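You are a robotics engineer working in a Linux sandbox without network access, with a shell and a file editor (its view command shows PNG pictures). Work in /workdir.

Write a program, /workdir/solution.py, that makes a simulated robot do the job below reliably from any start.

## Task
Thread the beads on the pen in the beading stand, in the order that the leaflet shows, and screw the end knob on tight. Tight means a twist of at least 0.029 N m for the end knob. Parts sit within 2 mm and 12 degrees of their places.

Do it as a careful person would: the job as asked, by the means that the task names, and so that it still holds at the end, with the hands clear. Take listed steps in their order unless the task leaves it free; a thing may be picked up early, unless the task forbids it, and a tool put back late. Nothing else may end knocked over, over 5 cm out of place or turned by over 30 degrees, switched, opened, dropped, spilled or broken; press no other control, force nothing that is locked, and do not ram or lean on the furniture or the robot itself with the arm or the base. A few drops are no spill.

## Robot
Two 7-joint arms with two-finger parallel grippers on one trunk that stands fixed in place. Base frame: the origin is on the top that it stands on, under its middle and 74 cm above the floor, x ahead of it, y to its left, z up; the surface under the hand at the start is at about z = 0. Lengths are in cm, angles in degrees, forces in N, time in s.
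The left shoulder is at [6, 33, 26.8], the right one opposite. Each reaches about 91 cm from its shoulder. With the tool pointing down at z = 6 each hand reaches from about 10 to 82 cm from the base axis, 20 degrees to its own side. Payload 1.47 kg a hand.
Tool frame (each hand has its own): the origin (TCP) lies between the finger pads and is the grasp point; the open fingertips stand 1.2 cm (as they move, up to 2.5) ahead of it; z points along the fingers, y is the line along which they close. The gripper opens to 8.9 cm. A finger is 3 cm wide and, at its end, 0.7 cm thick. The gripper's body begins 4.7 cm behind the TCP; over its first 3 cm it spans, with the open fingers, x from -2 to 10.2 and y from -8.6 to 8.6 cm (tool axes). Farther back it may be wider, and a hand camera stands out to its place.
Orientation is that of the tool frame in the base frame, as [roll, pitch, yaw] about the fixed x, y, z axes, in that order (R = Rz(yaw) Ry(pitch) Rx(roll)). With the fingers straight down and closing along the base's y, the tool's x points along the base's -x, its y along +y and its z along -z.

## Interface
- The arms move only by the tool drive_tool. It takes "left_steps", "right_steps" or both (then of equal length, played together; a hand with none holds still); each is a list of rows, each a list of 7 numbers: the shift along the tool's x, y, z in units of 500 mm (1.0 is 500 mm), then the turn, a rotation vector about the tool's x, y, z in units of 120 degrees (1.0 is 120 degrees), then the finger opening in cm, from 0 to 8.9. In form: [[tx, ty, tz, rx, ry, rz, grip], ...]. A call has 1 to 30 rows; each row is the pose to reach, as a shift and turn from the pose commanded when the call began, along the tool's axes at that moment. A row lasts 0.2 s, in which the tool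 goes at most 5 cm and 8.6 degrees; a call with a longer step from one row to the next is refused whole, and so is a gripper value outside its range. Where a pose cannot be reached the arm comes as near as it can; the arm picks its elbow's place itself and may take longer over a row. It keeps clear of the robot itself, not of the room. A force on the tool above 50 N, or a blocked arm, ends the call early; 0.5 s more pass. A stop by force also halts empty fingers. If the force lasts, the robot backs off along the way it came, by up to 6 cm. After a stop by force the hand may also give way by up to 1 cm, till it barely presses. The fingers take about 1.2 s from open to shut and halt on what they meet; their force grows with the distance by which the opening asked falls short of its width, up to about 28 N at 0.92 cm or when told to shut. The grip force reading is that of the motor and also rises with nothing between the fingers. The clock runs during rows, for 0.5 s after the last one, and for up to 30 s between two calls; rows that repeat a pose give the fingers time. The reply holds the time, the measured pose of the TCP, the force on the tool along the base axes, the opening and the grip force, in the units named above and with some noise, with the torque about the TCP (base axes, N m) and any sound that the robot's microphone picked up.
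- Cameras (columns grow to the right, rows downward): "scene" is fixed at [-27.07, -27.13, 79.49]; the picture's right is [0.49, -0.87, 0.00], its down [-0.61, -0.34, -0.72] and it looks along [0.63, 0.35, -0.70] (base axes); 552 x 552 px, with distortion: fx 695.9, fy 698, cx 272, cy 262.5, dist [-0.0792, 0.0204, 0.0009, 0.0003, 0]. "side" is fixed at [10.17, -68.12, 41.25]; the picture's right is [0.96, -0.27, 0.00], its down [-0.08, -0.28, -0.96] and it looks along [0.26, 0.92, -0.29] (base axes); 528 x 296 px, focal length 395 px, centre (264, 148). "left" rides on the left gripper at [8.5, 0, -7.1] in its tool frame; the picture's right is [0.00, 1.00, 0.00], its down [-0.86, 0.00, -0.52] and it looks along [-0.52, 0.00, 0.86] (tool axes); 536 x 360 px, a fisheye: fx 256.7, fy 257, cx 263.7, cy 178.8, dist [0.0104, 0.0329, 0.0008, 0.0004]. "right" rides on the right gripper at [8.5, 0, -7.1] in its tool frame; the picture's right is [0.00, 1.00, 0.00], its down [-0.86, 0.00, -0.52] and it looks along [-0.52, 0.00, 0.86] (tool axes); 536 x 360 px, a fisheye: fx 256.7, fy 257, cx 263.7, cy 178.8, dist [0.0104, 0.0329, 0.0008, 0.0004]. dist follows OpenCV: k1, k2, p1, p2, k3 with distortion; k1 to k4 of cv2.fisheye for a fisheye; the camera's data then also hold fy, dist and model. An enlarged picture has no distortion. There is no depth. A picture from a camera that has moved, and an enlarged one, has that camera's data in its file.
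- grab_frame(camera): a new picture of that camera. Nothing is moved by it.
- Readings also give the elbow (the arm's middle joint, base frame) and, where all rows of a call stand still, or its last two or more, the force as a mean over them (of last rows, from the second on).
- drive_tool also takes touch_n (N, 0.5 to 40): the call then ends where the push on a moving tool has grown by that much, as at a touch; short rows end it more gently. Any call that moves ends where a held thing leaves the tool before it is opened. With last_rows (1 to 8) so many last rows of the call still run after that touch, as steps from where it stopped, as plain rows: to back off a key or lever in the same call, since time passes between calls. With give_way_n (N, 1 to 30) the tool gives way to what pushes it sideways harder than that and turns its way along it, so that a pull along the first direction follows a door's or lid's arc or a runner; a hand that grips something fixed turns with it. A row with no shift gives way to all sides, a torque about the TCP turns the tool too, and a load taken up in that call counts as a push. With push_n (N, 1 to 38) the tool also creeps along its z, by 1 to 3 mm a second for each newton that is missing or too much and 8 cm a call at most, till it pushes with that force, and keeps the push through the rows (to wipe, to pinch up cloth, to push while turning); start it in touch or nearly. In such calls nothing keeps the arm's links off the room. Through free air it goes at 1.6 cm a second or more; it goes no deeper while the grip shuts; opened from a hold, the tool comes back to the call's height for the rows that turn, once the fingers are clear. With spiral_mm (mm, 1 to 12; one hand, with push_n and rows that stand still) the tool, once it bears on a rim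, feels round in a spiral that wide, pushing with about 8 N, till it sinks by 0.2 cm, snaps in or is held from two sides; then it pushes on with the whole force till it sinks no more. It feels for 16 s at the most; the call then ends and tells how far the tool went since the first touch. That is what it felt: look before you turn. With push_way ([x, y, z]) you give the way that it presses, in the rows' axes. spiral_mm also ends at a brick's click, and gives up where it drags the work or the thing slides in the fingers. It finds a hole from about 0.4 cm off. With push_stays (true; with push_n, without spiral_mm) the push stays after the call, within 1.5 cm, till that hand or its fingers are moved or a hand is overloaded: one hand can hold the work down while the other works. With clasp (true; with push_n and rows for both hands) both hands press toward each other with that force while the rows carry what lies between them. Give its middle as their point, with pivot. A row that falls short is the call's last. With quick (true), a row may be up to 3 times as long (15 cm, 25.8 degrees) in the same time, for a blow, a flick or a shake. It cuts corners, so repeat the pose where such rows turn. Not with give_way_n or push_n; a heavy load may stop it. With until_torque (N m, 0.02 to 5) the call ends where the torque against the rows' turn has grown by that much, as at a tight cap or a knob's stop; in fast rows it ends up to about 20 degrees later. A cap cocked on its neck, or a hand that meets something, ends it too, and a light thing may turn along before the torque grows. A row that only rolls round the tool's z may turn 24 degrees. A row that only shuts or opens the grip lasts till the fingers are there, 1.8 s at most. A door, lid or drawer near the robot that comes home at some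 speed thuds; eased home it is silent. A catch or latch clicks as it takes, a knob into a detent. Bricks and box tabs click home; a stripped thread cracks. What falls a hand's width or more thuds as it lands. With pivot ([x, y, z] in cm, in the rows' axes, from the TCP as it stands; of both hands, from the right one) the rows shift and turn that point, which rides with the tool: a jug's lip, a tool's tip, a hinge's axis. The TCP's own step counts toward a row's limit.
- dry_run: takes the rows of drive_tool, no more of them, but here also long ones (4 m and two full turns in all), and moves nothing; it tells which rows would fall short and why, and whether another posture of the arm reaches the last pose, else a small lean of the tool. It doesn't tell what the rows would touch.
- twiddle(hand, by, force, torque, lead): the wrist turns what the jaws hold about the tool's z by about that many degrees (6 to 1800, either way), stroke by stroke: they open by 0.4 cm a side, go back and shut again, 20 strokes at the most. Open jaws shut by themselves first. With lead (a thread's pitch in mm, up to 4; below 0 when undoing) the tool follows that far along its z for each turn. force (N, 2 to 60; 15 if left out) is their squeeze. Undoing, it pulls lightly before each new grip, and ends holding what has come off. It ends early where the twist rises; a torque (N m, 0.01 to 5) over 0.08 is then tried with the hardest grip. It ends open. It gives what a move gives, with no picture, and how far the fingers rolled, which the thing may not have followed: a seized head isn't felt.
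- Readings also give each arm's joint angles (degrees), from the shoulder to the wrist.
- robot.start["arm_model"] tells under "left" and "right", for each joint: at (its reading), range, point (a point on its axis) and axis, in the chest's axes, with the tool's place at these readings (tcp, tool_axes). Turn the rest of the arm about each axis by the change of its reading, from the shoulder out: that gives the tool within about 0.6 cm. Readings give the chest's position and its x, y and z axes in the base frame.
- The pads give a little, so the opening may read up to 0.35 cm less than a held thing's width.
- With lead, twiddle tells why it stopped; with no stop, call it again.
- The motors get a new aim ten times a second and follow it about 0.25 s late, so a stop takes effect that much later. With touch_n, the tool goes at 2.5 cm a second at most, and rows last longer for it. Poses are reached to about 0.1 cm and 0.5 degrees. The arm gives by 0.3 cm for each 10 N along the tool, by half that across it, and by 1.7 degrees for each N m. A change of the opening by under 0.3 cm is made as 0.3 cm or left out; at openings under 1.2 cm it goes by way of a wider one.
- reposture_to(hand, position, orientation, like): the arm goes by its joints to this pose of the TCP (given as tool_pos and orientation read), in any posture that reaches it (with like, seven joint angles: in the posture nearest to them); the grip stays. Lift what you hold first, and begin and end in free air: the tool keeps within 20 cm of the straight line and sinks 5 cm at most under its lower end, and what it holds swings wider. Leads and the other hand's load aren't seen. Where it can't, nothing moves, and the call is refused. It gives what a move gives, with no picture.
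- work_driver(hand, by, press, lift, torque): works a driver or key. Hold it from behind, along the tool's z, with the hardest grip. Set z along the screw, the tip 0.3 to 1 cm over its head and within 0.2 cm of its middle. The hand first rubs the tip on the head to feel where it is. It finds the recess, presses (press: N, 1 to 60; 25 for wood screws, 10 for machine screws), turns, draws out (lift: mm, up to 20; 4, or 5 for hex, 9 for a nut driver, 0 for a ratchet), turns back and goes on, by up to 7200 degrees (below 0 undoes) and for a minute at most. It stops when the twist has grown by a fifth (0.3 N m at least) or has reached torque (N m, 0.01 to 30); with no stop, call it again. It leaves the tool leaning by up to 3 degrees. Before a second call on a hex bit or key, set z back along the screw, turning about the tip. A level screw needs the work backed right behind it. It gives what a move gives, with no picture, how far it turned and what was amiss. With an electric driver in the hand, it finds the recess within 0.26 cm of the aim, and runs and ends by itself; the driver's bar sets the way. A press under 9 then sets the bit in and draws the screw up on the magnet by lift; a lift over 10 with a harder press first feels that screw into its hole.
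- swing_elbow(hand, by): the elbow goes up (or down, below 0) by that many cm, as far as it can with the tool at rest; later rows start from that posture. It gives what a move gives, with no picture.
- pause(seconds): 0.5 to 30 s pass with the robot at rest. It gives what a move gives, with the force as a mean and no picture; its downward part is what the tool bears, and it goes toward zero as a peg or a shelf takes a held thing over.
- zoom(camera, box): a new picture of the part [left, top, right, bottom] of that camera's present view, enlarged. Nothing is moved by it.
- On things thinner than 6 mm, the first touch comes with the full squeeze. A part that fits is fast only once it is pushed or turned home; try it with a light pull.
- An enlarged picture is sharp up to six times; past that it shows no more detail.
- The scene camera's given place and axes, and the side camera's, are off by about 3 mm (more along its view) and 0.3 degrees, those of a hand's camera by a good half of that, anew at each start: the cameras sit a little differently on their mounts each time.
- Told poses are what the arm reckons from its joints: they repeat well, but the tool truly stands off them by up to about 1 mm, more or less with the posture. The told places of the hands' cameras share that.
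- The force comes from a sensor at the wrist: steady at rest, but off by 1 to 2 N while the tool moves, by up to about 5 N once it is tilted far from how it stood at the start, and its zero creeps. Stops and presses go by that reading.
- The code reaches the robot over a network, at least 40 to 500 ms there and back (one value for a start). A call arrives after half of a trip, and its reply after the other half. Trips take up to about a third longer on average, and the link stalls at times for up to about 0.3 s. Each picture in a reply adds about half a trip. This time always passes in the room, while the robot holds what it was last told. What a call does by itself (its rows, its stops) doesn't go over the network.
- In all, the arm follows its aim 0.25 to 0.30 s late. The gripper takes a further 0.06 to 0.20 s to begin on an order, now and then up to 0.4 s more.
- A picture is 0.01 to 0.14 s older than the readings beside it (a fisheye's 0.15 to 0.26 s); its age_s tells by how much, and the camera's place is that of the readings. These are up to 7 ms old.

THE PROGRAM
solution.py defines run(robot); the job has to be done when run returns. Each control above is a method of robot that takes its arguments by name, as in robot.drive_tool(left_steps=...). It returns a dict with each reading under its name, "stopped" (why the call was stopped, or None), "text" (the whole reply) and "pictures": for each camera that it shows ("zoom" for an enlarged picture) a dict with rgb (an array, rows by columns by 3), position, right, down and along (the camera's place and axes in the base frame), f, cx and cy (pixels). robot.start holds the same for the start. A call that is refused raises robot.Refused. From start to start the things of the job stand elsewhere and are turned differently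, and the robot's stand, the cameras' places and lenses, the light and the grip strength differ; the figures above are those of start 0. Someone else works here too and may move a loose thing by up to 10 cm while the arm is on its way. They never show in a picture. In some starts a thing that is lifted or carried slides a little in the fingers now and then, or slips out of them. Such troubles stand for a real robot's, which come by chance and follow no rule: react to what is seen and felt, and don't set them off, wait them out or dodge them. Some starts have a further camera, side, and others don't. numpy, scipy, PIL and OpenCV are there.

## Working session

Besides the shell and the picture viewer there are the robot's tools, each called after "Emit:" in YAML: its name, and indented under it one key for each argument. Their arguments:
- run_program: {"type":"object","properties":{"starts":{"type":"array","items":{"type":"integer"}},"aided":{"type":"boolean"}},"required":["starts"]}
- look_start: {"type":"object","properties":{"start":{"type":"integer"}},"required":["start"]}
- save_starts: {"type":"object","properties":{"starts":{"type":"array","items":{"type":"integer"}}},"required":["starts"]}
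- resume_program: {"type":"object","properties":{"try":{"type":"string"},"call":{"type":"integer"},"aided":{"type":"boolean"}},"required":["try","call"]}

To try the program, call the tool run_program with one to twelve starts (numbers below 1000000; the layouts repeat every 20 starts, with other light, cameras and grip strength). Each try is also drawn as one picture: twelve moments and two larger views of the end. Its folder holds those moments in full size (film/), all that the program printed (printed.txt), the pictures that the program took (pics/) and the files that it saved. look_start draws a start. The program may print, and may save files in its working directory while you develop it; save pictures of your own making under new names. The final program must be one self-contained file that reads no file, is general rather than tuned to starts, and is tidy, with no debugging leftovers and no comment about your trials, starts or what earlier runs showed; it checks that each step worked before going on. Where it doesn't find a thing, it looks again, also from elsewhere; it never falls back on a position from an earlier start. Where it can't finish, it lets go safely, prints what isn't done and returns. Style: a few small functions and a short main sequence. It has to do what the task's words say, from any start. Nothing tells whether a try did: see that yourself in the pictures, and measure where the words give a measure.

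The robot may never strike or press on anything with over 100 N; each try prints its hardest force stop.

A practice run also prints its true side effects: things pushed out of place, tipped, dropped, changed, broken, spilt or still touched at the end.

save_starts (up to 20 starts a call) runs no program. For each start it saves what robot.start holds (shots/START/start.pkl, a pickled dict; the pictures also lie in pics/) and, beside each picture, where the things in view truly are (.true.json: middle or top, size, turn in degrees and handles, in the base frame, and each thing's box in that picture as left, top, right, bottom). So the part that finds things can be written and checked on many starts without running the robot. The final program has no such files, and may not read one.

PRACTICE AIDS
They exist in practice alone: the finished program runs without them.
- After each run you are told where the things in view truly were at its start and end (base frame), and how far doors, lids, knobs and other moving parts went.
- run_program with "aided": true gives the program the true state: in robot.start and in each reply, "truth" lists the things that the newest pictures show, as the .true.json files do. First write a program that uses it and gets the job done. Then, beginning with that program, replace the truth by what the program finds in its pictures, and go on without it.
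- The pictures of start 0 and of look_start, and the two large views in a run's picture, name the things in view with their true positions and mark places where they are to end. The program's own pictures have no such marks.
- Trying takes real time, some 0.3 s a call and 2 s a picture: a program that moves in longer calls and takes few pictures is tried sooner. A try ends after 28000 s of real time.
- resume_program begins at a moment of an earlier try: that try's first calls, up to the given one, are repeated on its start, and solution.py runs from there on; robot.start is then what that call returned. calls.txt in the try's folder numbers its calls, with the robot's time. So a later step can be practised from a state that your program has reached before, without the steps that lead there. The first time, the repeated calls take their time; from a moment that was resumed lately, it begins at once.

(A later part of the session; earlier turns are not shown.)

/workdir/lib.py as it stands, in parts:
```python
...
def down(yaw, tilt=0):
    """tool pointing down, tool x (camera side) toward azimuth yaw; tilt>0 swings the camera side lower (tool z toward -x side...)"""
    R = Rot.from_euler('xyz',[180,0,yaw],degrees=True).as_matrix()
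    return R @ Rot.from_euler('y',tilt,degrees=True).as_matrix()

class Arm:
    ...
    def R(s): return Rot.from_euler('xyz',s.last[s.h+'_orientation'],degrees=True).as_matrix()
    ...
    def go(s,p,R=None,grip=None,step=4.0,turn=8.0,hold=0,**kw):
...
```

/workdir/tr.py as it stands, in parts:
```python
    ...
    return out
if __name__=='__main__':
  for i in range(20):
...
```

Emit:
run_program:
  starts: [0]
  aided: true

```text
start 0: the program ran to its end; ended at 14 s after 19 calls; force stops 0; side effects: none; picture: runs/002_start0/film.png
truly, at the start (base frame, cm): beadable pen middle [23.0, 22.5, 9.2], turned -90.0 degrees; disc bead middle [24.7, -1.2, 2.6], turned 107.0 degrees; spacer bead middle [16.6, 9.5, 2.5], turned 107.0 degrees; disc bead middle [21.6, -6.6, 2.6], turned 107.0 degrees; spacer bead middle [17.9, 5.4, 2.5], turned 107.0 degrees; glitter ball bead middle [22.3, 6.8, 3.1], turned 107.0 degrees; spacer bead middle [19.1, 1.4, 2.5], turned 107.0 degrees; disc bead middle [27.2, -9.2, 2.6], turned 107.0 degrees; spacer bead middle [20.4, -2.6, 2.5], turned 107.0 degrees; disc bead middle [22.8, -10.6, 2.6], turned 107.0 degrees; end knob middle [21.0, 10.8, 2.9], turned 107.0 degrees; beading leaflet middle [51.8, 26.1, 13.3], turned -96.0 degrees; barrel bead middle [26.0, -5.2, 2.9], turned 107.0 degrees; folded purple t-shirt middle [43.0, -28.0, 3.1], turned -89.0 degrees; beading stand middle [23.0, 22.5, 2.6], turned -90.0 degrees; folded purple t-shirt middle [44.0, -27.5, 1.0], turned -91.0 degrees
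truly, at the end (base frame, cm): beadable pen middle [23.0, 22.5, 9.2], turned -90.0 degrees; disc bead middle [24.7, -1.2, 2.6], turned 107.0 degrees; spacer bead middle [16.6, 9.5, 2.5], turned 107.0 degrees; disc bead middle [21.6, -6.6, 2.6], turned 107.0 degrees; spacer bead middle [17.9, 5.4, 2.5], turned 107.0 degrees; glitter ball bead middle [22.3, 6.8, 3.1], turned 107.0 degrees; spacer bead middle [19.1, 1.4, 2.5], turned 107.0 degrees; disc bead middle [27.2, -9.2, 2.6], turned 107.0 degrees; spacer bead middle [20.4, -2.6, 2.5], turned 107.0 degrees; disc bead middle [22.8, -10.6, 2.6], turned 107.0 degrees; end knob middle [21.0, 10.8, 2.9], turned 107.0 degrees; barrel bead middle [23.5, 2.8, 2.9], turned 107.0 degrees; barrel bead middle [26.0, -5.2, 2.9], turned 107.0 degrees; bead board middle [21.9, 0.1, 1.3], turned -73.0 degrees; beading stand middle [23.0, 22.5, 2.6], turned -90.0 degrees; folded purple t-shirt middle [43.0, -28.0, 3.1], turned -89.0 degrees
.6 None
left go [23.  22.5 21.5] -> [23.01 22.54 21.46] [179.9, -0.1, -179.8] F [0.0, -0.1, 0.1] T [0.02, 0.0, 0.01] op 2.48 0.1 t 5.7 None
5.84 times; it has an f, cx and cy of its own
{'position': array([14.54, 22.46, 28.55]), 'right': array([-0.0039,  1.    ,  0.001 ]), 'down': array([0.8565, 0.0028, 0.5162]), 'along': array([ 0.5162,  0.0029, -0.8565]), 'f': 1499.7, 'cx': 272.1, 'cy': 195.0, 'age_s': 0.227, 'rgb': (536, 536, 3)}
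2.74 times; it has an f, cx and cy of its own
{'position': array([14.53, 22.46, 28.56]), 'right': array([-3.9e-03,  1.0e+00,  9.0e-04]), 'down': array([0.8564, 0.0028, 0.5164]), 'along': array([ 0.5164,  0.0027, -0.8564]), 'f': 704.6, 'cx': 270.0, 'cy': 358.0, 'age_s': 0.23, 'rgb': (536, 536, 3)}
left go [23.  22.5 30. ] -> [23.03 22.46 30.08] [180.0, 0.1, -179.9] F [-0.3, -0.2, 0.0] T [0.02, -0.05, 0.0] op 2.48 0.1 t 7.5 None
left go [30 35 36] -> [30.01 35.07 35.89] [-179.9, 0.0, -179.8] F [-0.1, -0.1, 0.1] T [0.02, 0.0, 0.01] op 2.48 0.0 t 9.1 None
right go [24  0 20] -> [23.93 -0.   19.93] [180.0, 0.0, 180.0] F [0.0, 0.2, 0.4] T [-0.02, 0.01, 0.0] op 2.48 0.0 t 11.1 None
right go [24.7 -1.2  8. ] -> [24.79 -1.22  8.02] [-179.9, -0.1, 179.9] F [-0.2, -0.3, 0.6] T [0.04, -0.02, 0.0] op 2.48 0.1 t 12.7 None
5.85 times; it has an f, cx and cy of its own
{'position': array([16.27, -1.21, 15.05]), 'right': array([0.e+00, 1.e+00, 7.e-04]), 'down': array([ 8.565e-01, -3.000e-04,  5.161e-01]), 'along': array([ 5.161e-01,  6.000e-04, -8.565e-01]), 'f': 1501.6, 'cx': 266.0, 'cy': 188.7, 'age_s': 0.179, 'rgb': (536, 536, 3)}
5.61 times; it has an f, cx and cy of its own
{'position': array([16.27, -1.21, 15.06]), 'right': array([-1.e-04,  1.e+00,  1.e-03]), 'down': array([ 8.564e-01, -4.000e-04,  5.163e-01]), 'along': array([ 0.5163,  0.001 , -0.8564]), 'f': 1439.4, 'cx': 435.0, 'cy': 608.5, 'age_s': 0.202, 'rgb': (536, 536, 3)}
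4.32 times; it has an f, cx and cy of its own
{'position': array([16.27, -1.21, 15.06]), 'right': array([-1.0e-04,  1.0e+00,  1.3e-03]), 'down': array([ 8.564e-01, -5.000e-04,  5.164e-01]), 'along': array([ 0.5164,  0.0012, -0.8564]), 'f': 1108.6, 'cx': -425.9, 'cy': 361.0, 'age_s': 0.205, 'rgb': (536, 536, 3)}
3.18 times; it has an f, cx and cy of its own
{'position': array([16.27, -1.21, 15.07]), 'right': array([0.    , 1.    , 0.0014]), 'down': array([ 8.563e-01, -7.000e-04,  5.164e-01]), 'along': array([ 0.5164,  0.0012, -0.8563]), 'f': 815.4, 'cx': -535.8, 'cy': 428.7, 'age_s': 0.194, 'rgb': (536, 536, 3)}
```

```bash
cd /workdir; ls -R runs/002_start0 | head -80; cat runs/002_start0/printed.txt | head -50; cat runs/002_start0/calls.txt
```

```text
runs/002_start0:
calls.txt
film
film.png
pics
printed.txt
solution.py

runs/002_start0/film:
00_0s.png
01_0s.png
02_6s.png
03_6s.png
04_6s.png
05_6s.png
06_11s.png
07_11s.png
08_11s.png
09_11s.png
10_14s.png
11_14s.png

runs/002_start0/pics:
000_left.json
000_left.png
000_right.json
000_right.png
000_scene.json
000_scene.png
000_side.json
000_side.png
003_left.json
003_left.png
004_zoom.json
004_zoom.png
008_left.json
008_left.png
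009_zoom.json
009_zoom.png
010_zoom.json
010_zoom.png
015_right.json
015_right.png
017_right.json
017_right.png
018_zoom.json
018_zoom.png
019_zoom.json
019_zoom.png
020_zoom.json
020_zoom.png
021_zoom.json
021_zoom.png
/workdir/runs/002_start0 ['Refused', '__class__', '__delattr__', '__dict__', '__dir__', '__doc__', '__eq__', '__firstlineno__', '__format__', '__ge__', '__getattr__', '__getattribute__', '__getstate__', '__gt__', '__hash__', '__init__', '__init_subclass__', '__le__', '__lt__', '__module__', '__ne__', '__new__', '__reduce__', '__reduce_ex__', '__repr__', '__setattr__', '__sizeof__', '__static_attributes__', '__str__', '__subclasshook__', '__weakref__', '_answer', '_n', 'start']
dict_keys(['beadable pen', 'disc bead', 'spacer bead', 'glitter ball bead', 'end knob', 'beading leaflet', 'barrel bead', 'folded purple t-shirt', 'beading stand'])
left go [35 22 36] -> [34.97 21.98 36.04] [-179.9, 0.3, 180.0] F [-0.1, -0.2, 0.4] T [0.04, -0.03, 0.02] op 8.88 0.0 t 1.2 None
time: 1.2
left_tool_pos: [34.97, 21.98, 36.04]
left_orientation: [-179.9, 0.3, 180.0]
left_force: [-0.1, -0.2, 0.4]
left_wrist_torque: [0.04, -0.03, 0.02]
left_opening: 8.88
left_grasp_force: 0.0
left_joint angles: [59.1, -37.4, -25.6, 124.2, -15.3, 90.2, -141.9]
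left_elbow: [0.68, 46.19, 52.91]
right_tool_pos: [36.87, -13.2, 33.3]
right_orientation: [180.0, 0.0, 180.0]
right_force: [-0.1, 0.2, 0.4]
right_wrist_torque: [-0.02, -0.02, 0.0]
right_opening: 8.88
right_grasp_force: 0.2
right_joint angles: [56.1, -23.2, -18.8, 121.1, -7.4, 81.1, -140.2]
right_elbow: [3.5, -39.71, 55.69]
left joints allow a turn about the tool's z of: [100.0, -360.0]
chest position: [-0.01, 0.0, 26.8]
chest axes: [[1.0, 0.0, 0.0], [0.0, 1.0, 0.0], [0.0, 0.0, 1.0]]
dict_keys([])
left go [30 22 34] -> [29.97 22.01 34.02] [-180.0, 19.9, -179.9] F [0.0, 0.0, 0.2] T [0.0, 0.01, 0.02] op 8.88 0.1 t 2.5 None
taken
1.30 times; it has an f, cx and cy of its own
{'position': array([19.64, 21.95, 37.79]), 'right': array([-3.1e-03,  1.0e+00,  7.0e-04]), 'down': array([0.6322, 0.0015, 0.7748]), 'along': array([ 0.7748,  0.0029, -0.6322]), 'f': 334.8, 'cx': 214.5, 'cy': 269.3, 'age_s': 0.212, 'rgb': (536, 536, 3)}
left go [23.  22.5 26. ] -> [23.   22.48 26.  ] [179.9, -0.1, 179.7] F [0.1, 0.2, 0.1] T [-0.01, 0.0, 0.0] op 2.48 0.2 t 4.6 None
left go [23.  22.5 21.5] -> [23.01 22.54 21.46] [179.9, -0.1, -179.8] F [0.0, -0.1, 0.1] T [0.02, 0.0, 0.01] op 2.48 0.1 t 5.7 None
5.84 times; it has an f, cx and cy of its own
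{'position': array([14.54, 22.46, 28.55]), 'right': array([-0.0039,  1.    ,  0.001 ]), 'down': array([0.8565, 0.0028, 0.5162]), 'along': array([ 0.5162,  0.0029, -0.8565]), 'f': 1499.7, 'cx': 272.1, 'cy': 195.0, 'age_s': 0.227, 'rgb': (536, 536, 3)}
2.74 times; it has an f, cx and cy of its own
{'position': array([14.53, 22.46, 28.56]), 'right': array([-3.9e-03,  1.0e+00,  9.0e-04]), 'down': array([0.8564, 0.0028, 0.5164]), 'along': array([ 0.5164,  0.0027, -0.8564]), 'f': 704.6, 'cx': 270.0, 'cy': 358.0, 'age_s': 0.23, 'rgb': (536, 536, 3)}
left go [23.  22.5 30. ] -> [23.03 22.46 30.08] [180.0, 0.1, -179.9] F [-0.3, -0.2, 0.0] T [0.02, -0.05, 0.0] op 2.48 0.1 t 7.5 None
left go [30 35 36] -> [30.01 35.07 35.89] [-179.9, 0.0, -179.8] F [-0.1, -0.1, 0.1] T [0.02, 0.0, 0.01] op 2.48 0.0 t 9.1 None
right go [24  0 20] -> [23.93 -0.   19.93] [180.0, 0.0, 180.0] F [0.0, 0.2, 0.4] T [-0.02, 0.01, 0.0] op 2.48 0.0 t 11.1 None
right go [24.7 -1.2  8. ] -> [24.79 -1.22  8.02] [-179.9, -0.1, 179.9] F [-0.2, -0.3, 0.6] T [0.04, -0.02, 0.0] op 2.48 0.1 t 12.7 None
5.85 times; it has an f, cx and cy of its own
{'position': array([16.27, -1.21, 15.05]), 'right': array([0.e+00, 1.e+00, 7.e-04]), 'down': array([ 8.565e-01, -3.000e-04,  5.161e-01]), 'along': array([ 5.161e-01,  6.000e-04, -8.565e-01]), 'f': 1501.6, 'cx': 266.0, 'cy': 188.7, 'age_s': 0.179, 'rgb': (536, 536, 3)}
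5.61 times; it has an f, cx and cy of its own
{'position': array([16.27, -1.21, 15.06]), 'right': array([-1.e-04,  1.e+00,  1.e-03]), 'down': array([ 8.564e-01, -4.000e-04,  5.163e-01]), 'along': array([ 0.5163,  0.001 , -0.8564]), 'f': 1439.4, 'cx': 435.0, 'cy': 608.5, 'age_s': 0.202, 'rgb': (536, 536, 3)}
4.32 times; it has an f, cx and cy of its own
{'position': array([16.27, -1.21, 15.06]), 'right': array([-1.0e-04,  1.0e+00,  1.3e-03]), 'down': array([ 8.564e-01, -5.000e-04,  5.164e-01]), 'along': array([ 0.5164,  0.0012, -0.8564]), 'f': 1108.6, 'cx': -425.9, 'cy': 361.0, 'age_s': 0.205, 'rgb': (536, 536, 3)}
3.18 times; it has an f, cx and cy of its own
{'position': array([16.27, -1.21, 15.07]), 'right': array([0.    , 1.    , 0.0014]), 'down': array([ 8.563e-01, -7.000e-04,  5.164e-01]), 'along': array([ 0.5164,  0.0012, -0.8563]), 'f': 815.4, 'cx': -535.8, 'cy': 428.7, 'age_s': 0.194, 'rgb': (536, 536, 3)}
1 1.2 s drive_tool
2 2.5 s drive_tool
3 2.6 s grab_frame
4 2.8 s zoom
5 4.6 s drive_tool
6 5.7 s drive_tool
7 5.8 s grab_frame
8 6.0 s zoom
9 6.2 s zoom
10 7.5 s drive_tool
11 9.1 s drive_tool
12 11.1 s drive_tool
13 11.2 s grab_frame
14 12.7 s drive_tool
15 12.9 s grab_frame
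16 13.0 s zoom
17 13.2 s zoom
18 13.4 s zoom
19 13.6 s zoom
```

```bash
cd /workdir; cat > mont.py <<'E'
import sys,cv2,numpy as np,os
def mont(out,files,cols=3,size=536):
    ims=[]
    for f in files:
        im=cv2.imread(f) if isinstance(f,str) else f
        s=size/max(im.shape[:2]); im=cv2.resize(im,None,fx=s,fy=s,interpolation=cv2.INTER_AREA if s<1 else cv2.INTER_CUBIC)
        c=np.zeros((size,size,3),np.uint8); c[:im.shape[0],:im.shape[1]]=im[:size,:size]
        if isinstance(f,str): cv2.putText(c,os.path.basename(f)[:-4],(4,16),0,0.5,(0,255,255),1)
        ims.append(c)
    while len(ims)%cols: ims.append(np.zeros((size,size,3),np.uint8))
    cv2.imwrite(out,np.vstack([np.hstack(ims[i:i+cols]) for i in range(0,len(ims),cols)]))
if __name__=='__main__': mont(sys.argv[1],sys.argv[4:],int(sys.argv[2]),int(sys.argv[3]))
E
P=runs/002_start0/pics; python mont.py v/a.png 3 536 $P/004_zoom.png $P/008_left.png $P/009_zoom.png $P/010_zoom.png $P/017_right.png $P/018_zoom.png $P/019_zoom.png $P/020_zoom.png $P/021_zoom.png
```

```text
(no output)
```

View /workdir/v/a.png

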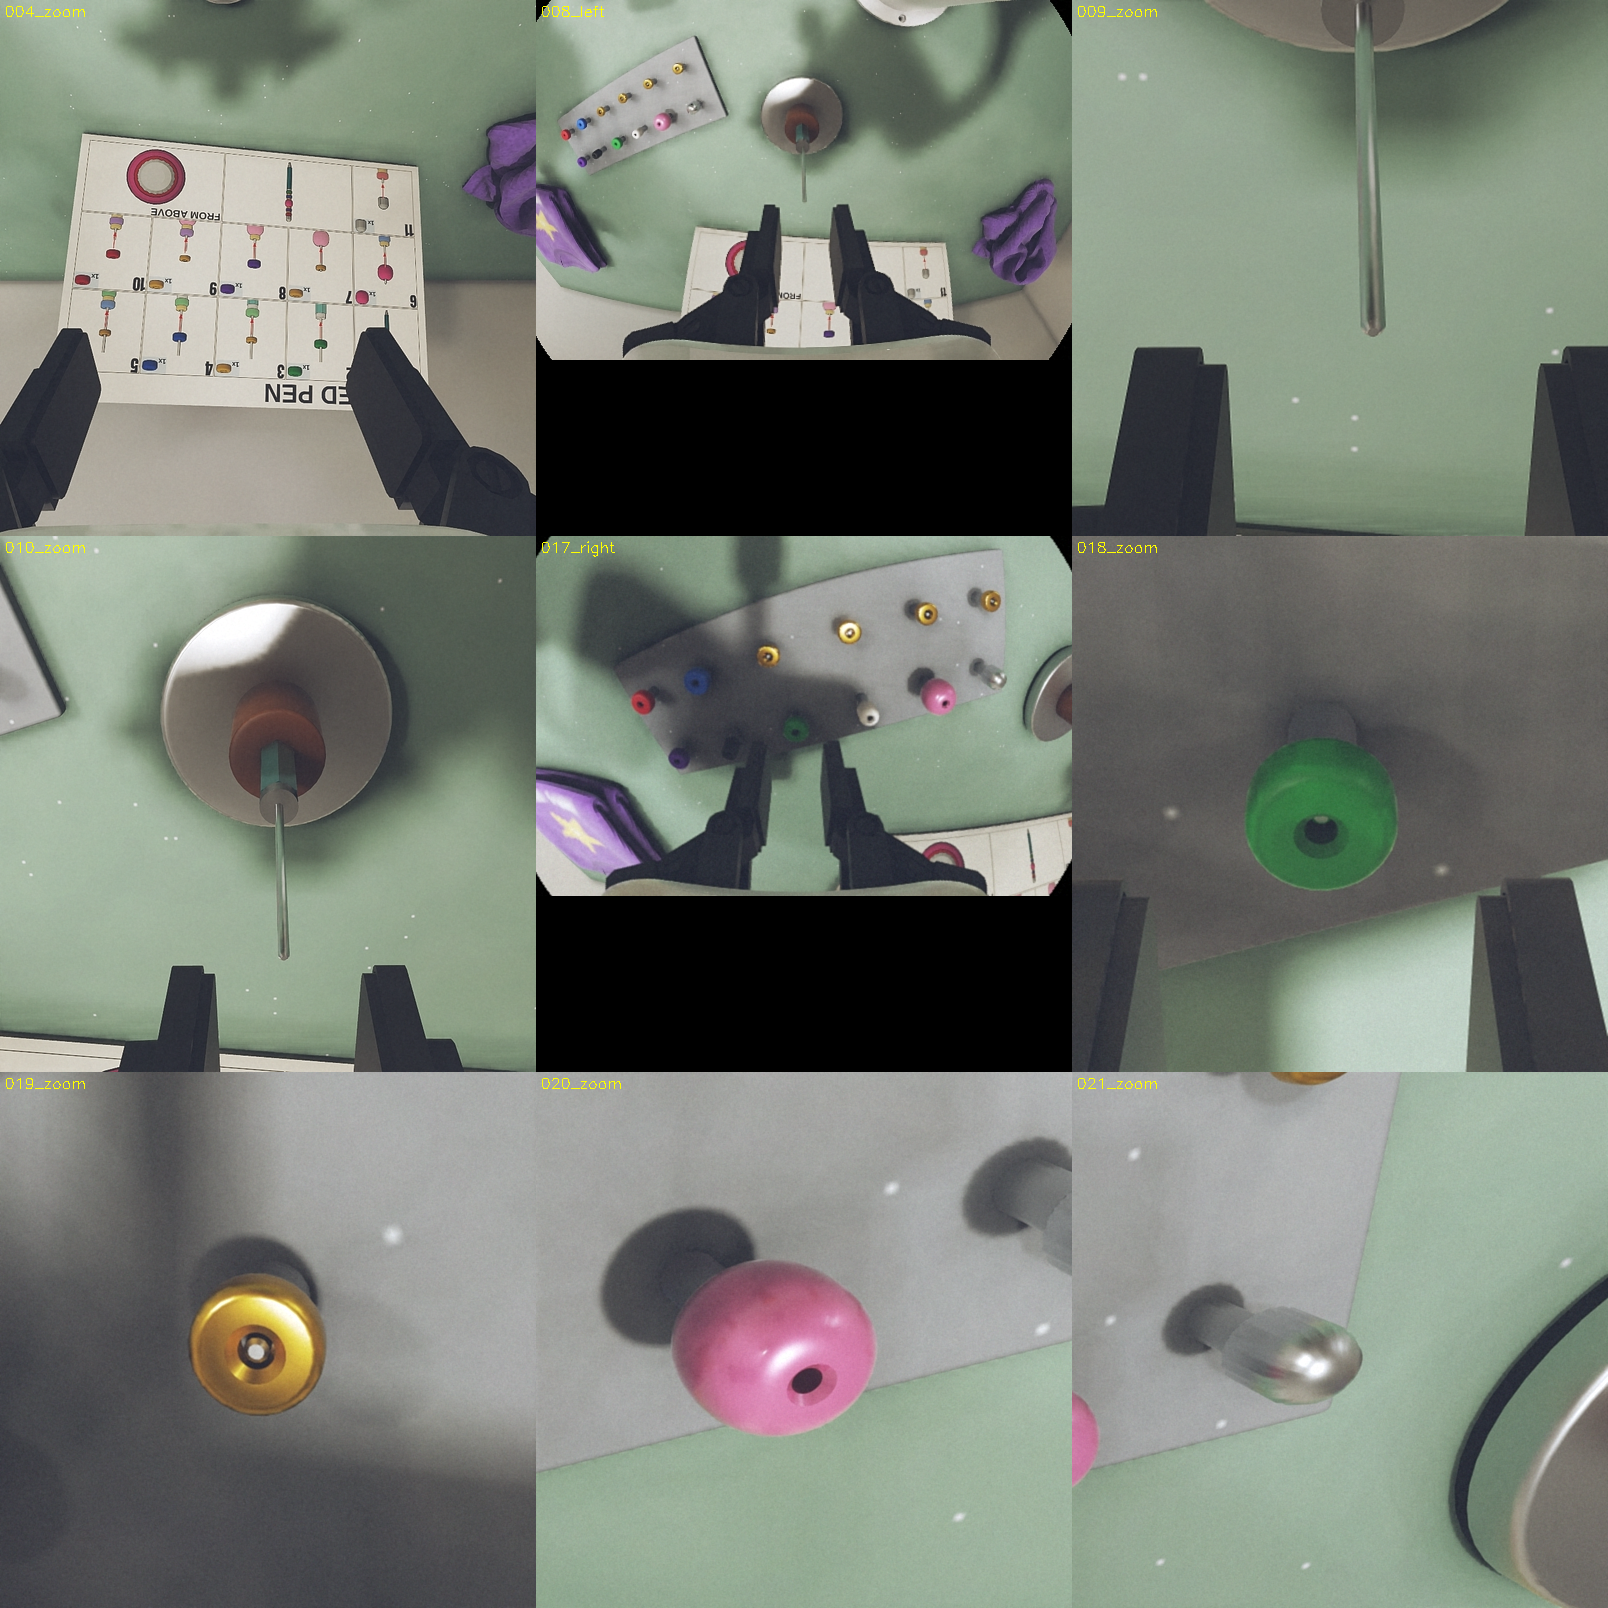

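```bash
cd /workdir; cat > solution.py <<'E'
import sys; sys.path.insert(0,'/workdir')
from lib import *
def run(robot):
    print(robot.start['truth'][0])
    L=Arm(robot,'left'); R=Arm(robot,'right')
    L.go([35,45,40],down(180))
    R.go([24,0,25],down(180),grip=2.5)
    for k in range(3): R.go([24,0,25],down(180))
    print(robot.pause(seconds=2)['right_tool_pos'])
    for z in (23,21,20,19):
        R.go([24,0,z],down(180))
    for k in range(3): R.go([24,0,19],down(180))
    for d in (.01,.02,.05,.1,-.1,-.05,-.02):
        for ax in (0,1):
            row=[0,0,0,0,0,0,2.5]; row[ax]=d/50
            p=R.p; R.last=robot.drive_tool(right_steps=[row]); print(d,ax,(R.p-p).round(2))
    p=R.p
    for k in range(8):
        R.last=robot.drive_tool(right_steps=[[0,0,.5/50,0,0,0,2.5]]); print((R.p-p).round(2),R.last['right_orientation'],R.last['right_force'])
    R.go([24,0,25],down(180))
    def dry(A,P,yaw):
        rows=A.rows([P[0],P[1],25],down(yaw),2.5,n=1)+A.rows(P,down(yaw),2.5,n=1)
        r=robot.dry_run(**{A.h+'_steps':rows}); return r
    r=dry(R,[18,27.5,19],180); print(r)
    for P in ([18,27.5,14],[13,17.5,14],[28,27.5,14],[11,0,3.6],[16,-20,3.6],[19,-25,3.6],[14,-16,3.6],[10,-8,3.6]):
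        for yaw in (90,135,180,225,270,315,0):
            print(P,yaw,dry(R,P,yaw)['text'][:250].replace('\n',' | '))
E
```

```text
(no output)
```

Emit:
run_program:
  starts: [0]
  aided: true

```text
start 0: the program ran to its end; ended at 42 s after 93 calls; force stops 0; side effects: none; picture: runs/003_start0/film.png
truly, at the start (base frame, cm): beadable pen middle [23.0, 22.5, 9.2], turned -90.0 degrees; disc bead middle [24.7, -1.2, 2.6], turned 107.0 degrees; spacer bead middle [16.6, 9.5, 2.5], turned 107.0 degrees; disc bead middle [21.6, -6.6, 2.6], turned 107.0 degrees; spacer bead middle [17.9, 5.4, 2.5], turned 107.0 degrees; glitter ball bead middle [22.3, 6.8, 3.1], turned 107.0 degrees; spacer bead middle [19.1, 1.4, 2.5], turned 107.0 degrees; disc bead middle [27.2, -9.2, 2.6], turned 107.0 degrees; spacer bead middle [20.4, -2.6, 2.5], turned 107.0 degrees; disc bead middle [22.8, -10.6, 2.6], turned 107.0 degrees; end knob middle [21.0, 10.8, 2.9], turned 107.0 degrees; beading leaflet middle [51.8, 26.1, 13.3], turned -96.0 degrees; barrel bead middle [26.0, -5.2, 2.9], turned 107.0 degrees; folded purple t-shirt middle [43.0, -28.0, 3.1], turned -89.0 degrees; beading stand middle [23.0, 22.5, 2.6], turned -90.0 degrees; folded purple t-shirt middle [44.0, -27.5, 1.0], turned -91.0 degrees
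truly, at the end (base frame, cm): beadable pen middle [23.0, 22.5, 9.2], turned -90.0 degrees; disc bead middle [24.7, -1.2, 2.6], turned 107.0 degrees; spacer bead middle [16.6, 9.5, 2.5], turned 107.0 degrees; disc bead middle [21.6, -6.6, 2.6], turned 107.0 degrees; spacer bead middle [17.9, 5.4, 2.5], turned 107.0 degrees; glitter ball bead middle [22.3, 6.8, 3.1], turned 107.0 degrees; spacer bead middle [19.1, 1.4, 2.5], turned 107.0 degrees; disc bead middle [27.2, -9.2, 2.6], turned 107.0 degrees; spacer bead middle [20.4, -2.6, 2.5], turned 107.0 degrees; disc bead middle [22.8, -10.6, 2.6], turned 107.0 degrees; end knob middle [21.0, 10.8, 2.9], turned 107.0 degrees; barrel bead middle [23.5, 2.8, 2.9], turned 107.0 degrees; barrel bead middle [26.0, -5.2, 2.9], turned 107.0 degrees; bead board middle [21.9, 0.1, 1.3], turned -73.0 degrees; beading stand middle [23.0, 22.5, 2.6], turned -90.0 degrees; beading leaflet middle [51.8, 26.1, 13.3], turned -96.0 degrees
r); short by 2.2 cm and 0.0 degrees; another posture of the arm reaches the last pose)
[19, -25, 3.6] 90 right hand would fall short: row 2 (row 2: joint 2, 4 at its end (1 is at the shoulder); short by 4.4 cm and 0.0 degrees; another posture of the arm reaches the last pose)
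[19, -25, 3.6] 135 right hand would fall short: row 2 (row 2: joint 2, 4 at its end (1 is at the shoulder); short by 4.4 cm and 0.0 degrees; another posture of the arm reaches the last pose)
[19, -25, 3.6] 180 right hand would fall short: row 2 (row 2: joint 2, 4 at its end (1 is at the shoulder); short by 4.4 cm and 0.0 degrees; another posture of the arm reaches the last pose)
[19, -25, 3.6] 225 right hand would fall short: row 2 (row 2: the arm would meet the robot's body; short by 21.0 cm and 0.0 degrees; no clear posture reaches the last pose from here; it does with the tool turned by [-11.0, 11.0, 0.0] degrees about the base axes)
[19, -25, 3.6] 270 right hand would fall short: row 2 (row 2: joint 2, 7 at its end (1 is at the shoulder); short by 10.8 cm and 0.0 degrees; another posture of the arm reaches the last pose)
[19, -25, 3.6] 315 right hand would fall short: row 1, 2 (row 1: joint 2, 7 at its end (1 is at the shoulder); short by 0.6 cm and 3.0 degrees; another posture of the arm reaches the last pose)
[19, -25, 3.6] 0 right hand would fall short: row 2 (row 2: joint 2, 4 at its end (1 is at the shoulder); short by 4.4 cm and 0.0 degrees; another posture of the arm reaches the last pose)
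[14, -16, 3.6] 90 every row is in reach
[14, -16, 3.6] 135 every row is in reach
[14, -16, 3.6] 180 every row is in reach
[14, -16, 3.6] 225 every row is in reach
[14, -16, 3.6] 270 every row is in reach
[14, -16, 3.6] 315 right hand would fall short: row 2 (row 2: joint 2, 7 at its end (1 is at the shoulder); short by 15.1 cm and 0.0 degrees; another posture of the arm reaches the last pose)
[14, -16, 3.6] 0 right hand would fall short: row 2 (row 2: the arm would meet the robot's body; short by 1.3 cm and 0.0 degrees; another posture of the arm reaches the last pose)
[10, -8, 3.6] 90 every row is in reach
[10, -8, 3.6] 135 every row is in reach
[10, -8, 3.6] 180 every row is in reach
[10, -8, 3.6] 225 every row is in reach
[10, -8, 3.6] 270 every row is in reach
[10, -8, 3.6] 315 right hand would fall short: row 2 (row 2: joint 2, 7 at its end (1 is at the shoulder); short by 4.3 cm and 0.0 degrees; another posture of the arm reaches the last pose)
[10, -8, 3.6] 0 every row is in reach
```

```bash
cd /workdir; cut -c1-330 $(ls -d runs/* | tail -1)/printed.txt | head -110
```

```text
{'name': 'beadable pen', 'centre': [23.0, 22.5, 9.2], 'size': [1.1, 1.3, 15.6], 'yaw': -90.0, 'tilt': 0, 'foot_top_z': [1.4, 17.0]}
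left go [35 45 40] -> [35.08 44.89 40.  ] [179.9, 0.0, -180.0] F [0.0, -0.2, 0.1] T [0.02, -0.01, 0.01] op 8.88 0.1 t 3.0 None
right go [24  0 25] -> [2.4e+01 2.0e-02 2.5e+01] [-179.8, 0.0, 180.0] F [-0.3, -0.3, 0.4] T [0.06, -0.04, 0.0] op 2.48 0.0 t 4.9 None
right go [24  0 25] -> [24.04 -0.03 25.03] [-180.0, 0.0, 179.9] F [-0.1, -0.2, 0.2] T [0.03, -0.02, 0.0] op 2.48 0.0 t 5.7 None
right go [24  0 25] -> [2.390e+01 2.000e-02 2.501e+01] [-179.9, 0.0, -180.0] F [0.1, -0.4, -0.1] T [0.07, 0.02, 0.0] op 2.48 0.0 t 6.6 None
right go [24  0 25] -> [ 2.406e+01 -1.000e-02  2.496e+01] [-180.0, 0.0, 179.9] F [0.1, -0.1, -0.1] T [0.02, 0.02, -0.01] op 2.48 0.0 t 7.4 None
[24.05, -0.01, 24.96]
right go [24  0 23] -> [23.98  0.03 22.99] [179.7, 0.0, -179.6] F [-0.2, 0.2, 0.8] T [0.01, -0.03, 0.01] op 2.48 0.0 t 10.8 None
right go [24  0 21] -> [24.07 -0.06 21.03] [179.9, -0.1, 179.9] F [-0.2, -0.3, 0.2] T [0.05, -0.03, 0.01] op 2.48 0.0 t 11.7 None
right go [24  0 20] -> [23.94 -0.03 19.98] [-179.8, 0.2, 179.9] F [-0.1, -0.4, 0.0] T [0.06, -0.01, 0.0] op 2.48 0.1 t 12.5 None
right go [24  0 19] -> [24.    0.06 18.96] [179.7, 0.0, 179.9] F [-0.2, -0.1, 0.2] T [0.03, -0.02, 0.0] op 2.48 0.0 t 13.4 None
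right go [24  0 19] -> [2.399e+01 2.000e-02 1.903e+01] [-179.6, -0.2, 179.9] F [-0.2, -0.1, -0.1] T [0.02, -0.02, 0.01] op 2.48 0.0 t 14.2 None
right go [24  0 19] -> [ 2.399e+01 -1.000e-02  1.900e+01] [179.7, 0.0, -179.6] F [-0.2, -0.5, 0.2] T [0.08, -0.02, 0.0] op 2.48 0.0 t 15.0 None
right go [24  0 19] -> [23.98  0.   19.01] [-179.9, 0.3, 179.9] F [-0.5, -0.4, 0.3] T [0.07, -0.08, 0.0] op 2.48 0.0 t 15.9 None
0.01 0 [ 0.    0.   -0.01]
0.01 1 [0. 0. 0.]
0.02 0 [0. 0. 0.]
0.02 1 [0. 0. 0.]
0.05 0 [0. 0. 0.]
0.05 1 [-0.06  0.1  -0.01]
0.1 0 [-0.09 -0.06 -0.01]
0.1 1 [0.03 0.17 0.03]
-0.1 0 [ 0.   -0.01 -0.01]
-0.1 1 [ 0.09 -0.09  0.  ]
-0.05 0 [0. 0. 0.]
-0.05 1 [ 0.06 -0.1  -0.03]
-0.02 0 [0.   0.01 0.01]
-0.02 1 [ 0.    0.   -0.01]
[-0.02 -0.04 -0.49] [-179.9, 0.2, 179.9] [-0.3, -0.5, 0.0]
[-0.01  0.01 -0.94] [-179.9, 0.2, 179.9] [-0.4, 0.0, 0.2]
[ 0.01  0.02 -1.46] [-179.8, 0.2, 179.9] [-0.6, -0.2, 0.4]
[ 0.08 -0.07 -1.98] [-179.9, 0.2, 179.9] [-0.1, -0.3, 0.7]
[-0.01 -0.04 -2.44] [-179.9, 0.2, 179.9] [0.1, -0.4, 0.4]
[-0.01 -0.04 -2.94] [-179.9, 0.2, 179.9] [-0.3, -0.2, 0.5]
[ 0.   -0.01 -3.46] [-179.8, 0.2, 179.9] [-0.2, -0.3, 0.4]
[-0.01 -0.03 -4.  ] [-179.9, 0.2, 179.9] [-0.6, -0.2, 0.3]
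right go [24  0 25] -> [24.03 -0.06 25.03] [180.0, 0.0, 179.9] F [-0.2, -0.3, 0.1] T [0.05, -0.02, 0.0] op 2.48 0.0 t 35.8 None
{'stopped': None, 'text': 'right hand would fall short: row 2 (row 2: the arm would meet the other arm; short by 5.3 cm and 0.0 degrees; no clear posture reaches the last pose from here; it does with the tool turned by [11.0, 11.0, 0.0] degrees about the base axes)', 'right hand would fall short': 'row 2 (row 2: the arm would me
[18, 27.5, 14] 90 every row is in reach
[18, 27.5, 14] 135 right hand would fall short: row 1, 2 (row 1: the arm would meet the other arm; short by 2.4 cm and 4.0 degrees; no clear posture reaches the last pose from here; it does with the tool turned by [0.0, 30.0, 0.0] degrees about the base axes)
[18, 27.5, 14] 180 right hand would fall short: row 2 (row 2: the arm would meet the other arm; short by 10.2 cm and 0.0 degrees; no clear posture reaches the last pose from here; it does with the tool turned by [11.0, 11.0, 0.0] degrees about the base axes)
[18, 27.5, 14] 225 right hand would fall short: row 2 (row 2: the arm would meet the other arm; short by 11.0 cm and 0.0 degrees; another posture of the arm reaches the last pose)
[18, 27.5, 14] 270 every row is in reach
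[18, 27.5, 14] 315 right hand would fall short: row 1, 2 (row 1: joint 7 at its end (1 is at the shoulder); short by 5.0 cm and 24.0 degrees; no clear posture reaches the last pose from here; it does with the tool turned by [0.0, 15.0, 0.0] degrees about the base axes)
[18, 27.5, 14] 0 right hand would fall short: row 2 (row 2: the arm would meet the other arm; short by 5.5 cm and 0.0 degrees; another posture of the arm reaches the last pose)
[13, 17.5, 14] 90 every row is in reach
[13, 17.5, 14] 135 right hand would fall short: row 2 (row 2: the arm would meet the other arm; short by 7.0 cm and 0.0 degrees; another posture of the arm reaches the last pose)
[13, 17.5, 14] 180 every row is in reach
[13, 17.5, 14] 225 every row is in reach
[13, 17.5, 14] 270 every row is in reach
[13, 17.5, 14] 315 right hand would fall short: row 1, 2 (row 1: joint 1, 7 at its end (1 is at the shoulder); short by 5.3 cm and 34.0 degrees; another posture of the arm reaches the last pose)
[13, 17.5, 14] 0 every row is in reach
[28, 27.5, 14] 90 every row is in reach
[28, 27.5, 14] 135 every row is in reach
[28, 27.5, 14] 180 every row is in reach
[28, 27.5, 14] 225 every row is in reach
[28, 27.5, 14] 270 every row is in reach
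[28, 27.5, 14] 315 right hand would fall short: row 1, 2 (row 1: joint 7 at its end (1 is at the shoulder); short by 6.8 cm and 33.0 degrees; another posture of the arm reaches the last pose)
[28, 27.5, 14] 0 every row is in reach
[11, 0, 3.6] 90 every row is in reach
[11, 0, 3.6] 135 every row is in reach
[11, 0, 3.6] 180 right hand would fall short: row 2 (row 2: the arm would meet the robot's body; short by 4.7 cm and 0.0 degrees; no clear posture reaches the last pose from here; it does with the tool turned by [-11.0, 11.0, 0.0] degrees about the base axes)
[11, 0, 3.6] 225 every row is in reach
[11, 0, 3.6] 270 every row is in reach
[11, 0, 3.6] 315 right hand would fall short: row 1, 2 (row 1: joint 1, 7 at its end (1 is at the shoulder); short by 0.2 cm and 3.0 degrees; another posture of the arm reaches the last pose)
[11, 0, 3.6] 0 every row is in reach
[16, -20, 3.6] 90 right hand would fall short: row 2 (row 2: joint 2, 4 at its end (1 is at the shoulder); short by 2.2 cm and 0.0 degrees; another posture of the arm reaches the last pose)
[16, -20, 3.6] 135 right hand would fall short: row 2 (row 2: joint 2, 4 at its end (1 is at the shoulder); short by 2.2 cm and 0.0 degrees; another posture of the arm reaches the last pose)
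[16, -20, 3.6] 180 right hand would fall short: row 2 (row 2: joint 2, 4 at its end (1 is at the shoulder); short by 2.2 cm and 0.0 degrees; another posture of the arm reaches the last pose)
[16, -20, 3.6] 225 right hand would fall short: row 2 (row 2: the arm would meet the robot's body; short by 19.3 cm and 0.0 degrees; no clear posture reaches the last pose from here; it does with the tool turned by [-11.0, -11.0, 0.0] degrees about the base axes)
[16, -20, 3.6] 270 right hand would fall short: row 2 (row 2: joint 2, 4 at its end (1 is at the shoulder); short by 2.2 cm and 0.0 degrees; another posture of the arm reaches the last pose)
[16, -20, 3.6] 315 right hand would fall short: row 2 (row 2: joint 2, 7 at its end (1 is at the shoulder); short by 18.6 cm and 0.0 degrees; another posture of the arm reaches the last pose)
[16, -20, 3.6] 0 right hand would fall short: row 2 (row 2: joint 2, 4 at its end (1 is at the shoulder); short by 2.2 cm and 0.0 degrees; another posture of the arm reaches the last pose)
[19, -25, 3.6] 90 right hand would fall short: row 2 (row 2: joint 2, 4 at its end (1 is at the shoulder); short by 4.4 cm and 0.0 degrees; another posture of the arm reaches the last pose)
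[19, -25, 3.6] 135 right hand would fall short: row 2 (row 2: joint 2, 4 at its end (1 is at the shoulder); short by 4.4 cm and 0.0 degrees; another posture of the arm reaches the last pose)
[19, -25, 3.6] 180 right hand would fall short: row 2 (row 2: joint 2, 4 at its end (1 is at the shoulder); short by 4.4 cm and 0.0 degrees; another posture of the arm reaches the last pose)
[19, -25, 3.6] 225 right hand would fall short: row 2 (row 2: the arm would meet the robot's body; short by 21.0 cm and 0.0 degrees; no clear posture reaches the last pose from here; it does with the tool turned by [-11.0, 11.0, 0.0] degrees about the base axes)
[19, -25, 3.6] 270 right hand would fall short: row 2 (row 2: joint 2, 7 at its end (1 is at the shoulder); short by 10.8 cm and 0.0 degrees; another posture of the arm reaches the last pose)
[19, -25, 3.6] 315 right hand would fall short: row 1, 2 (row 1: joint 2, 7 at its end (1 is at the shoulder); short by 0.6 cm and 3.0 degrees; another posture of the arm reaches the last pose)
[19, -25, 3.6] 0 right hand would fall short: row 2 (row 2: joint 2, 4 at its end (1 is at the shoulder); short by 4.4 cm and 0.0 degrees; another posture of the arm reaches the last pose)
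[14, -16, 3.6] 90 every row is in reach
[14, -16, 3.6] 135 every row is in reach
[14, -16, 3.6] 180 every row is in reach
[14, -16, 3.6] 225 every row is in reach
[14, -16, 3.6] 270 every row is in reach
[14, -16, 3.6] 315 right hand would fall short: row 2 (row 2: joint 2, 7 at its end (1 is at the shoulder); short by 15.1 cm and 0.0 degrees; another posture of the arm reaches the last pose)
[14, -16, 3.6] 0 right hand would fall short: row 2 (row 2: the arm would meet the robot's body; short by 1.3 cm and 0.0 degrees; another posture of the arm reaches the last pose)
[10, -8, 3.6] 90 every row is in reach
[10, -8, 3.6] 135 every row is in reach
[10, -8, 3.6] 180 every row is in reach
[10, -8, 3.6] 225 every row is in reach
[10, -8, 3.6] 270 every row is in reach
[10, -8, 3.6] 315 right hand would fall short: row 2 (row 2: joint 2, 7 at its end (1 is at the shoulder); short by 4.3 cm and 0.0 degrees; another posture of the arm reaches the last pose)
[10, -8, 3.6] 0 every row is in reach
```

```bash
cd /workdir; cat > solution.py <<'E'
import sys; sys.path.insert(0,'/workdir')
from lib import *
np.set_printoptions(suppress=True,precision=2,linewidth=200)
class C:
    def __init__(s,robot,h):
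        s.r=robot; s.h=h; s.p=np.array(robot.start[h+'_tool_pos']); s.R=Rot.from_euler('xyz',robot.start[h+'_orientation'],degrees=True).as_matrix()
    def go(s,p,R=None,n=1,hold=0,tag='',**kw):
        R=s.R if R is None else R
        d=s.R.T@(np.array(p)-s.p); w=Rot.from_matrix(s.R.T@R).as_rotvec(degrees=True)
        rows=[[float(x) for x in list(d*k/n/50)+list(w*k/n/120)+[2.5]] for k in range(1,n+1)]
        rows+=[rows[-1]]*hold
        r=s.r.drive_tool(**{s.h+'_steps':rows},**kw); s.p=np.array(p,float); s.R=R
        e=Rot.from_matrix(Rot.from_euler('xyz',r[s.h+'_orientation'],degrees=True).as_matrix()@R.T).as_rotvec(degrees=True)
        print(tag,s.p,n,hold,'err',np.array(r[s.h+'_tool_pos'])-s.p,e,r[s.h+'_joint angles'],r[s.h+'_force'],r['time'],r['stopped'])
def run(robot):
    L=C(robot,'left'); R=C(robot,'right')
    L.go([35,45,40],down(180),12)
    R.go([24,20,25],down(270),20)
    for k in range(3):
        R.go([24,20,22],n=1); R.go([24,20,25],n=1)
    for k in range(2):
        R.go([24,20,22],n=6); R.go([24,20,25],n=6)
    for k in range(2):
        R.go([24,20,22],n=1,hold=4); R.go([24,20,25],n=1,hold=4)
    for k in range(10): R.go([24,20,25-0.2*(k+1)])
    for k in range(10): R.go([24+0.04*(k+1),20,23])
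    for k in range(4): R.go([24.4,20,23],hold=3)
    for k in range(6): R.go([24.4,20,23-.5*(k+1)],touch_n=2,tag='touch')
    for k in range(2): R.go([24.4,20,23],n=1); R.go([24.4,20,21],n=30,tag='slow')
E
```

```text
(no output)
```

Emit:
run_program:
  starts: [0]

```text
start 0: the program ran to its end; ended at 70 s after 50 calls; force stops 0; side effects: none; picture: runs/004_start0/film.png
truly, at the start (base frame, cm): beadable pen middle [23.0, 22.5, 9.2], turned -90.0 degrees; disc bead middle [24.7, -1.2, 2.6], turned 107.0 degrees; spacer bead middle [16.6, 9.5, 2.5], turned 107.0 degrees; disc bead middle [21.6, -6.6, 2.6], turned 107.0 degrees; spacer bead middle [17.9, 5.4, 2.5], turned 107.0 degrees; glitter ball bead middle [22.3, 6.8, 3.1], turned 107.0 degrees; spacer bead middle [19.1, 1.4, 2.5], turned 107.0 degrees; disc bead middle [27.2, -9.2, 2.6], turned 107.0 degrees; spacer bead middle [20.4, -2.6, 2.5], turned 107.0 degrees; disc bead middle [22.8, -10.6, 2.6], turned 107.0 degrees; end knob middle [21.0, 10.8, 2.9], turned 107.0 degrees; beading leaflet middle [51.8, 26.1, 13.3], turned -96.0 degrees; barrel bead middle [26.0, -5.2, 2.9], turned 107.0 degrees; folded purple t-shirt middle [43.0, -28.0, 3.1], turned -89.0 degrees; beading stand middle [23.0, 22.5, 2.6], turned -90.0 degrees; folded purple t-shirt middle [44.0, -27.5, 1.0], turned -91.0 degrees
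truly, at the end (base frame, cm): beadable pen middle [23.0, 22.5, 9.2], turned -90.0 degrees; disc bead middle [24.7, -1.2, 2.6], turned 107.0 degrees; spacer bead middle [16.6, 9.5, 2.5], turned 107.0 degrees; disc bead middle [21.6, -6.6, 2.6], turned 107.0 degrees; spacer bead middle [17.9, 5.4, 2.5], turned 107.0 degrees; glitter ball bead middle [22.3, 6.8, 3.1], turned 107.0 degrees; spacer bead middle [19.1, 1.4, 2.5], turned 107.0 degrees; disc bead middle [27.2, -9.2, 2.6], turned 107.0 degrees; spacer bead middle [20.4, -2.6, 2.5], turned 107.0 degrees; disc bead middle [22.8, -10.6, 2.6], turned 107.0 degrees; end knob middle [21.0, 10.8, 2.9], turned 107.0 degrees; barrel bead middle [23.5, 2.8, 2.9], turned 107.0 degrees; beading stand middle [23.0, 22.5, 2.6], turned -90.0 degrees; bead board middle [21.9, 0.1, 1.3], turned -73.0 degrees; barrel bead middle [26.0, -5.2, 2.9], turned 107.0 degrees; beading leaflet middle [51.8, 26.1, 13.3], turned -96.0 degrees
 -6.66  1.59] [  0.18  -0.13 -17.6 ] [175.1, -36.3, -91.3, 104.0, -37.4, 77.9, -159.9] [0.1, -0.2, 0.5] 42.6 None
 [24.36 20.   23.  ] 1 0 err [ 2.57 -6.7   1.59] [  0.18  -0.13 -17.6 ] [175.0, -36.4, -91.3, 103.9, -37.5, 77.9, -160.0] [-0.2, -0.5, 0.6] 43.4 None
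 [24.4 20.  23. ] 1 0 err [ 2.52 -6.69  1.59] [  0.18  -0.13 -17.6 ] [175.0, -36.4, -91.3, 104.0, -37.5, 77.9, -160.0] [-0.3, -0.3, 0.7] 44.2 None
 [24.4 20.  23. ] 1 3 err [ 2.52 -6.69  1.59] [  0.18  -0.13 -17.6 ] [175.0, -36.4, -91.3, 104.0, -37.5, 77.9, -160.0] [-0.2, -0.5, 0.6] 45.7 None
 [24.4 20.  23. ] 1 3 err [ 2.52 -6.69  1.59] [  0.18  -0.13 -17.6 ] [175.0, -36.4, -91.3, 104.0, -37.5, 77.9, -160.0] [-0.3, -0.4, 0.7] 47.1 None
 [24.4 20.  23. ] 1 3 err [ 2.52 -6.69  1.59] [  0.18  -0.13 -17.6 ] [175.0, -36.4, -91.3, 104.0, -37.5, 77.9, -160.0] [-0.2, -0.4, 0.7] 48.5 None
 [24.4 20.  23. ] 1 3 err [ 2.52 -6.69  1.59] [  0.18  -0.13 -17.6 ] [175.0, -36.4, -91.3, 104.0, -37.5, 77.9, -160.0] [-0.2, -0.6, 0.5] 50.0 None
touch [24.4 20.  22.5] 1 0 err [ 2.51 -6.66  1.66] [  0.18  -0.13 -17.6 ] [175.1, -36.6, -91.7, 104.4, -37.8, 77.3, -159.8] [0.4, 0.1, 0.4] 50.8 None
touch [24.4 20.  22. ] 1 0 err [ 2.51 -6.66  1.61] [  0.18  -0.13 -17.6 ] [175.2, -36.9, -92.1, 105.0, -38.2, 76.7, -159.6] [0.0, 0.1, 0.2] 51.7 None
touch [24.4 20.  21.5] 1 0 err [ 2.48 -6.68  1.62] [  0.18  -0.13 -17.6 ] [175.2, -37.1, -92.4, 105.6, -38.5, 76.1, -159.4] [-0.4, 0.0, 0.1] 52.5 None
touch [24.4 20.  21. ] 1 0 err [ 2.48 -6.66  1.69] [  0.18  -0.13 -17.6 ] [175.3, -38.8, -91.8, 105.9, -40.2, 76.4, -158.3] [-0.2, -0.4, 0.5] 53.3 None
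touch [24.4 20.  20.5] 1 0 err [ 2.52 -6.67  1.66] [  0.18  -0.13 -17.6 ] [175.4, -40.5, -91.4, 106.2, -42.0, 76.7, -157.2] [0.0, -0.6, 0.3] 54.2 None
touch [24.4 20.  20. ] 1 0 err [ 2.61 -6.74  1.66] [  0.18  -0.13 -17.6 ] [175.3, -43.4, -90.1, 106.5, -44.8, 77.8, -155.6] [-0.2, -0.3, 0.4] 55.2 None
 [24.4 20.  23. ] 1 0 err [ 2.49 -6.71  1.6 ] [  0.28  -0.15 -17.6 ] [175.0, -40.8, -88.5, 103.6, -41.7, 80.5, -157.3] [0.1, -0.2, 0.5] 56.0 None
slow [24.4 20.  21. ] 30 0 err [ 2.52 -6.65  1.63] [  0.18  -0.13 -17.6 ] [175.3, -40.0, -91.2, 105.8, -41.4, 77.1, -157.5] [-0.2, -0.4, 0.1] 62.7 None
 [24.4 20.  23. ] 1 0 err [ 2.53 -6.76  1.64] [  0.18  -0.13 -17.7 ] [174.8, -39.2, -89.4, 103.7, -40.1, 79.6, -158.3] [0.3, -0.2, 0.1] 63.5 None
slow [24.4 20.  21. ] 30 0 err [ 2.56 -6.68  1.65] [  0.18  -0.13 -17.6 ] [175.3, -40.1, -91.0, 105.7, -41.5, 77.2, -157.5] [-0.3, 0.1, 0.1] 70.2 None
```

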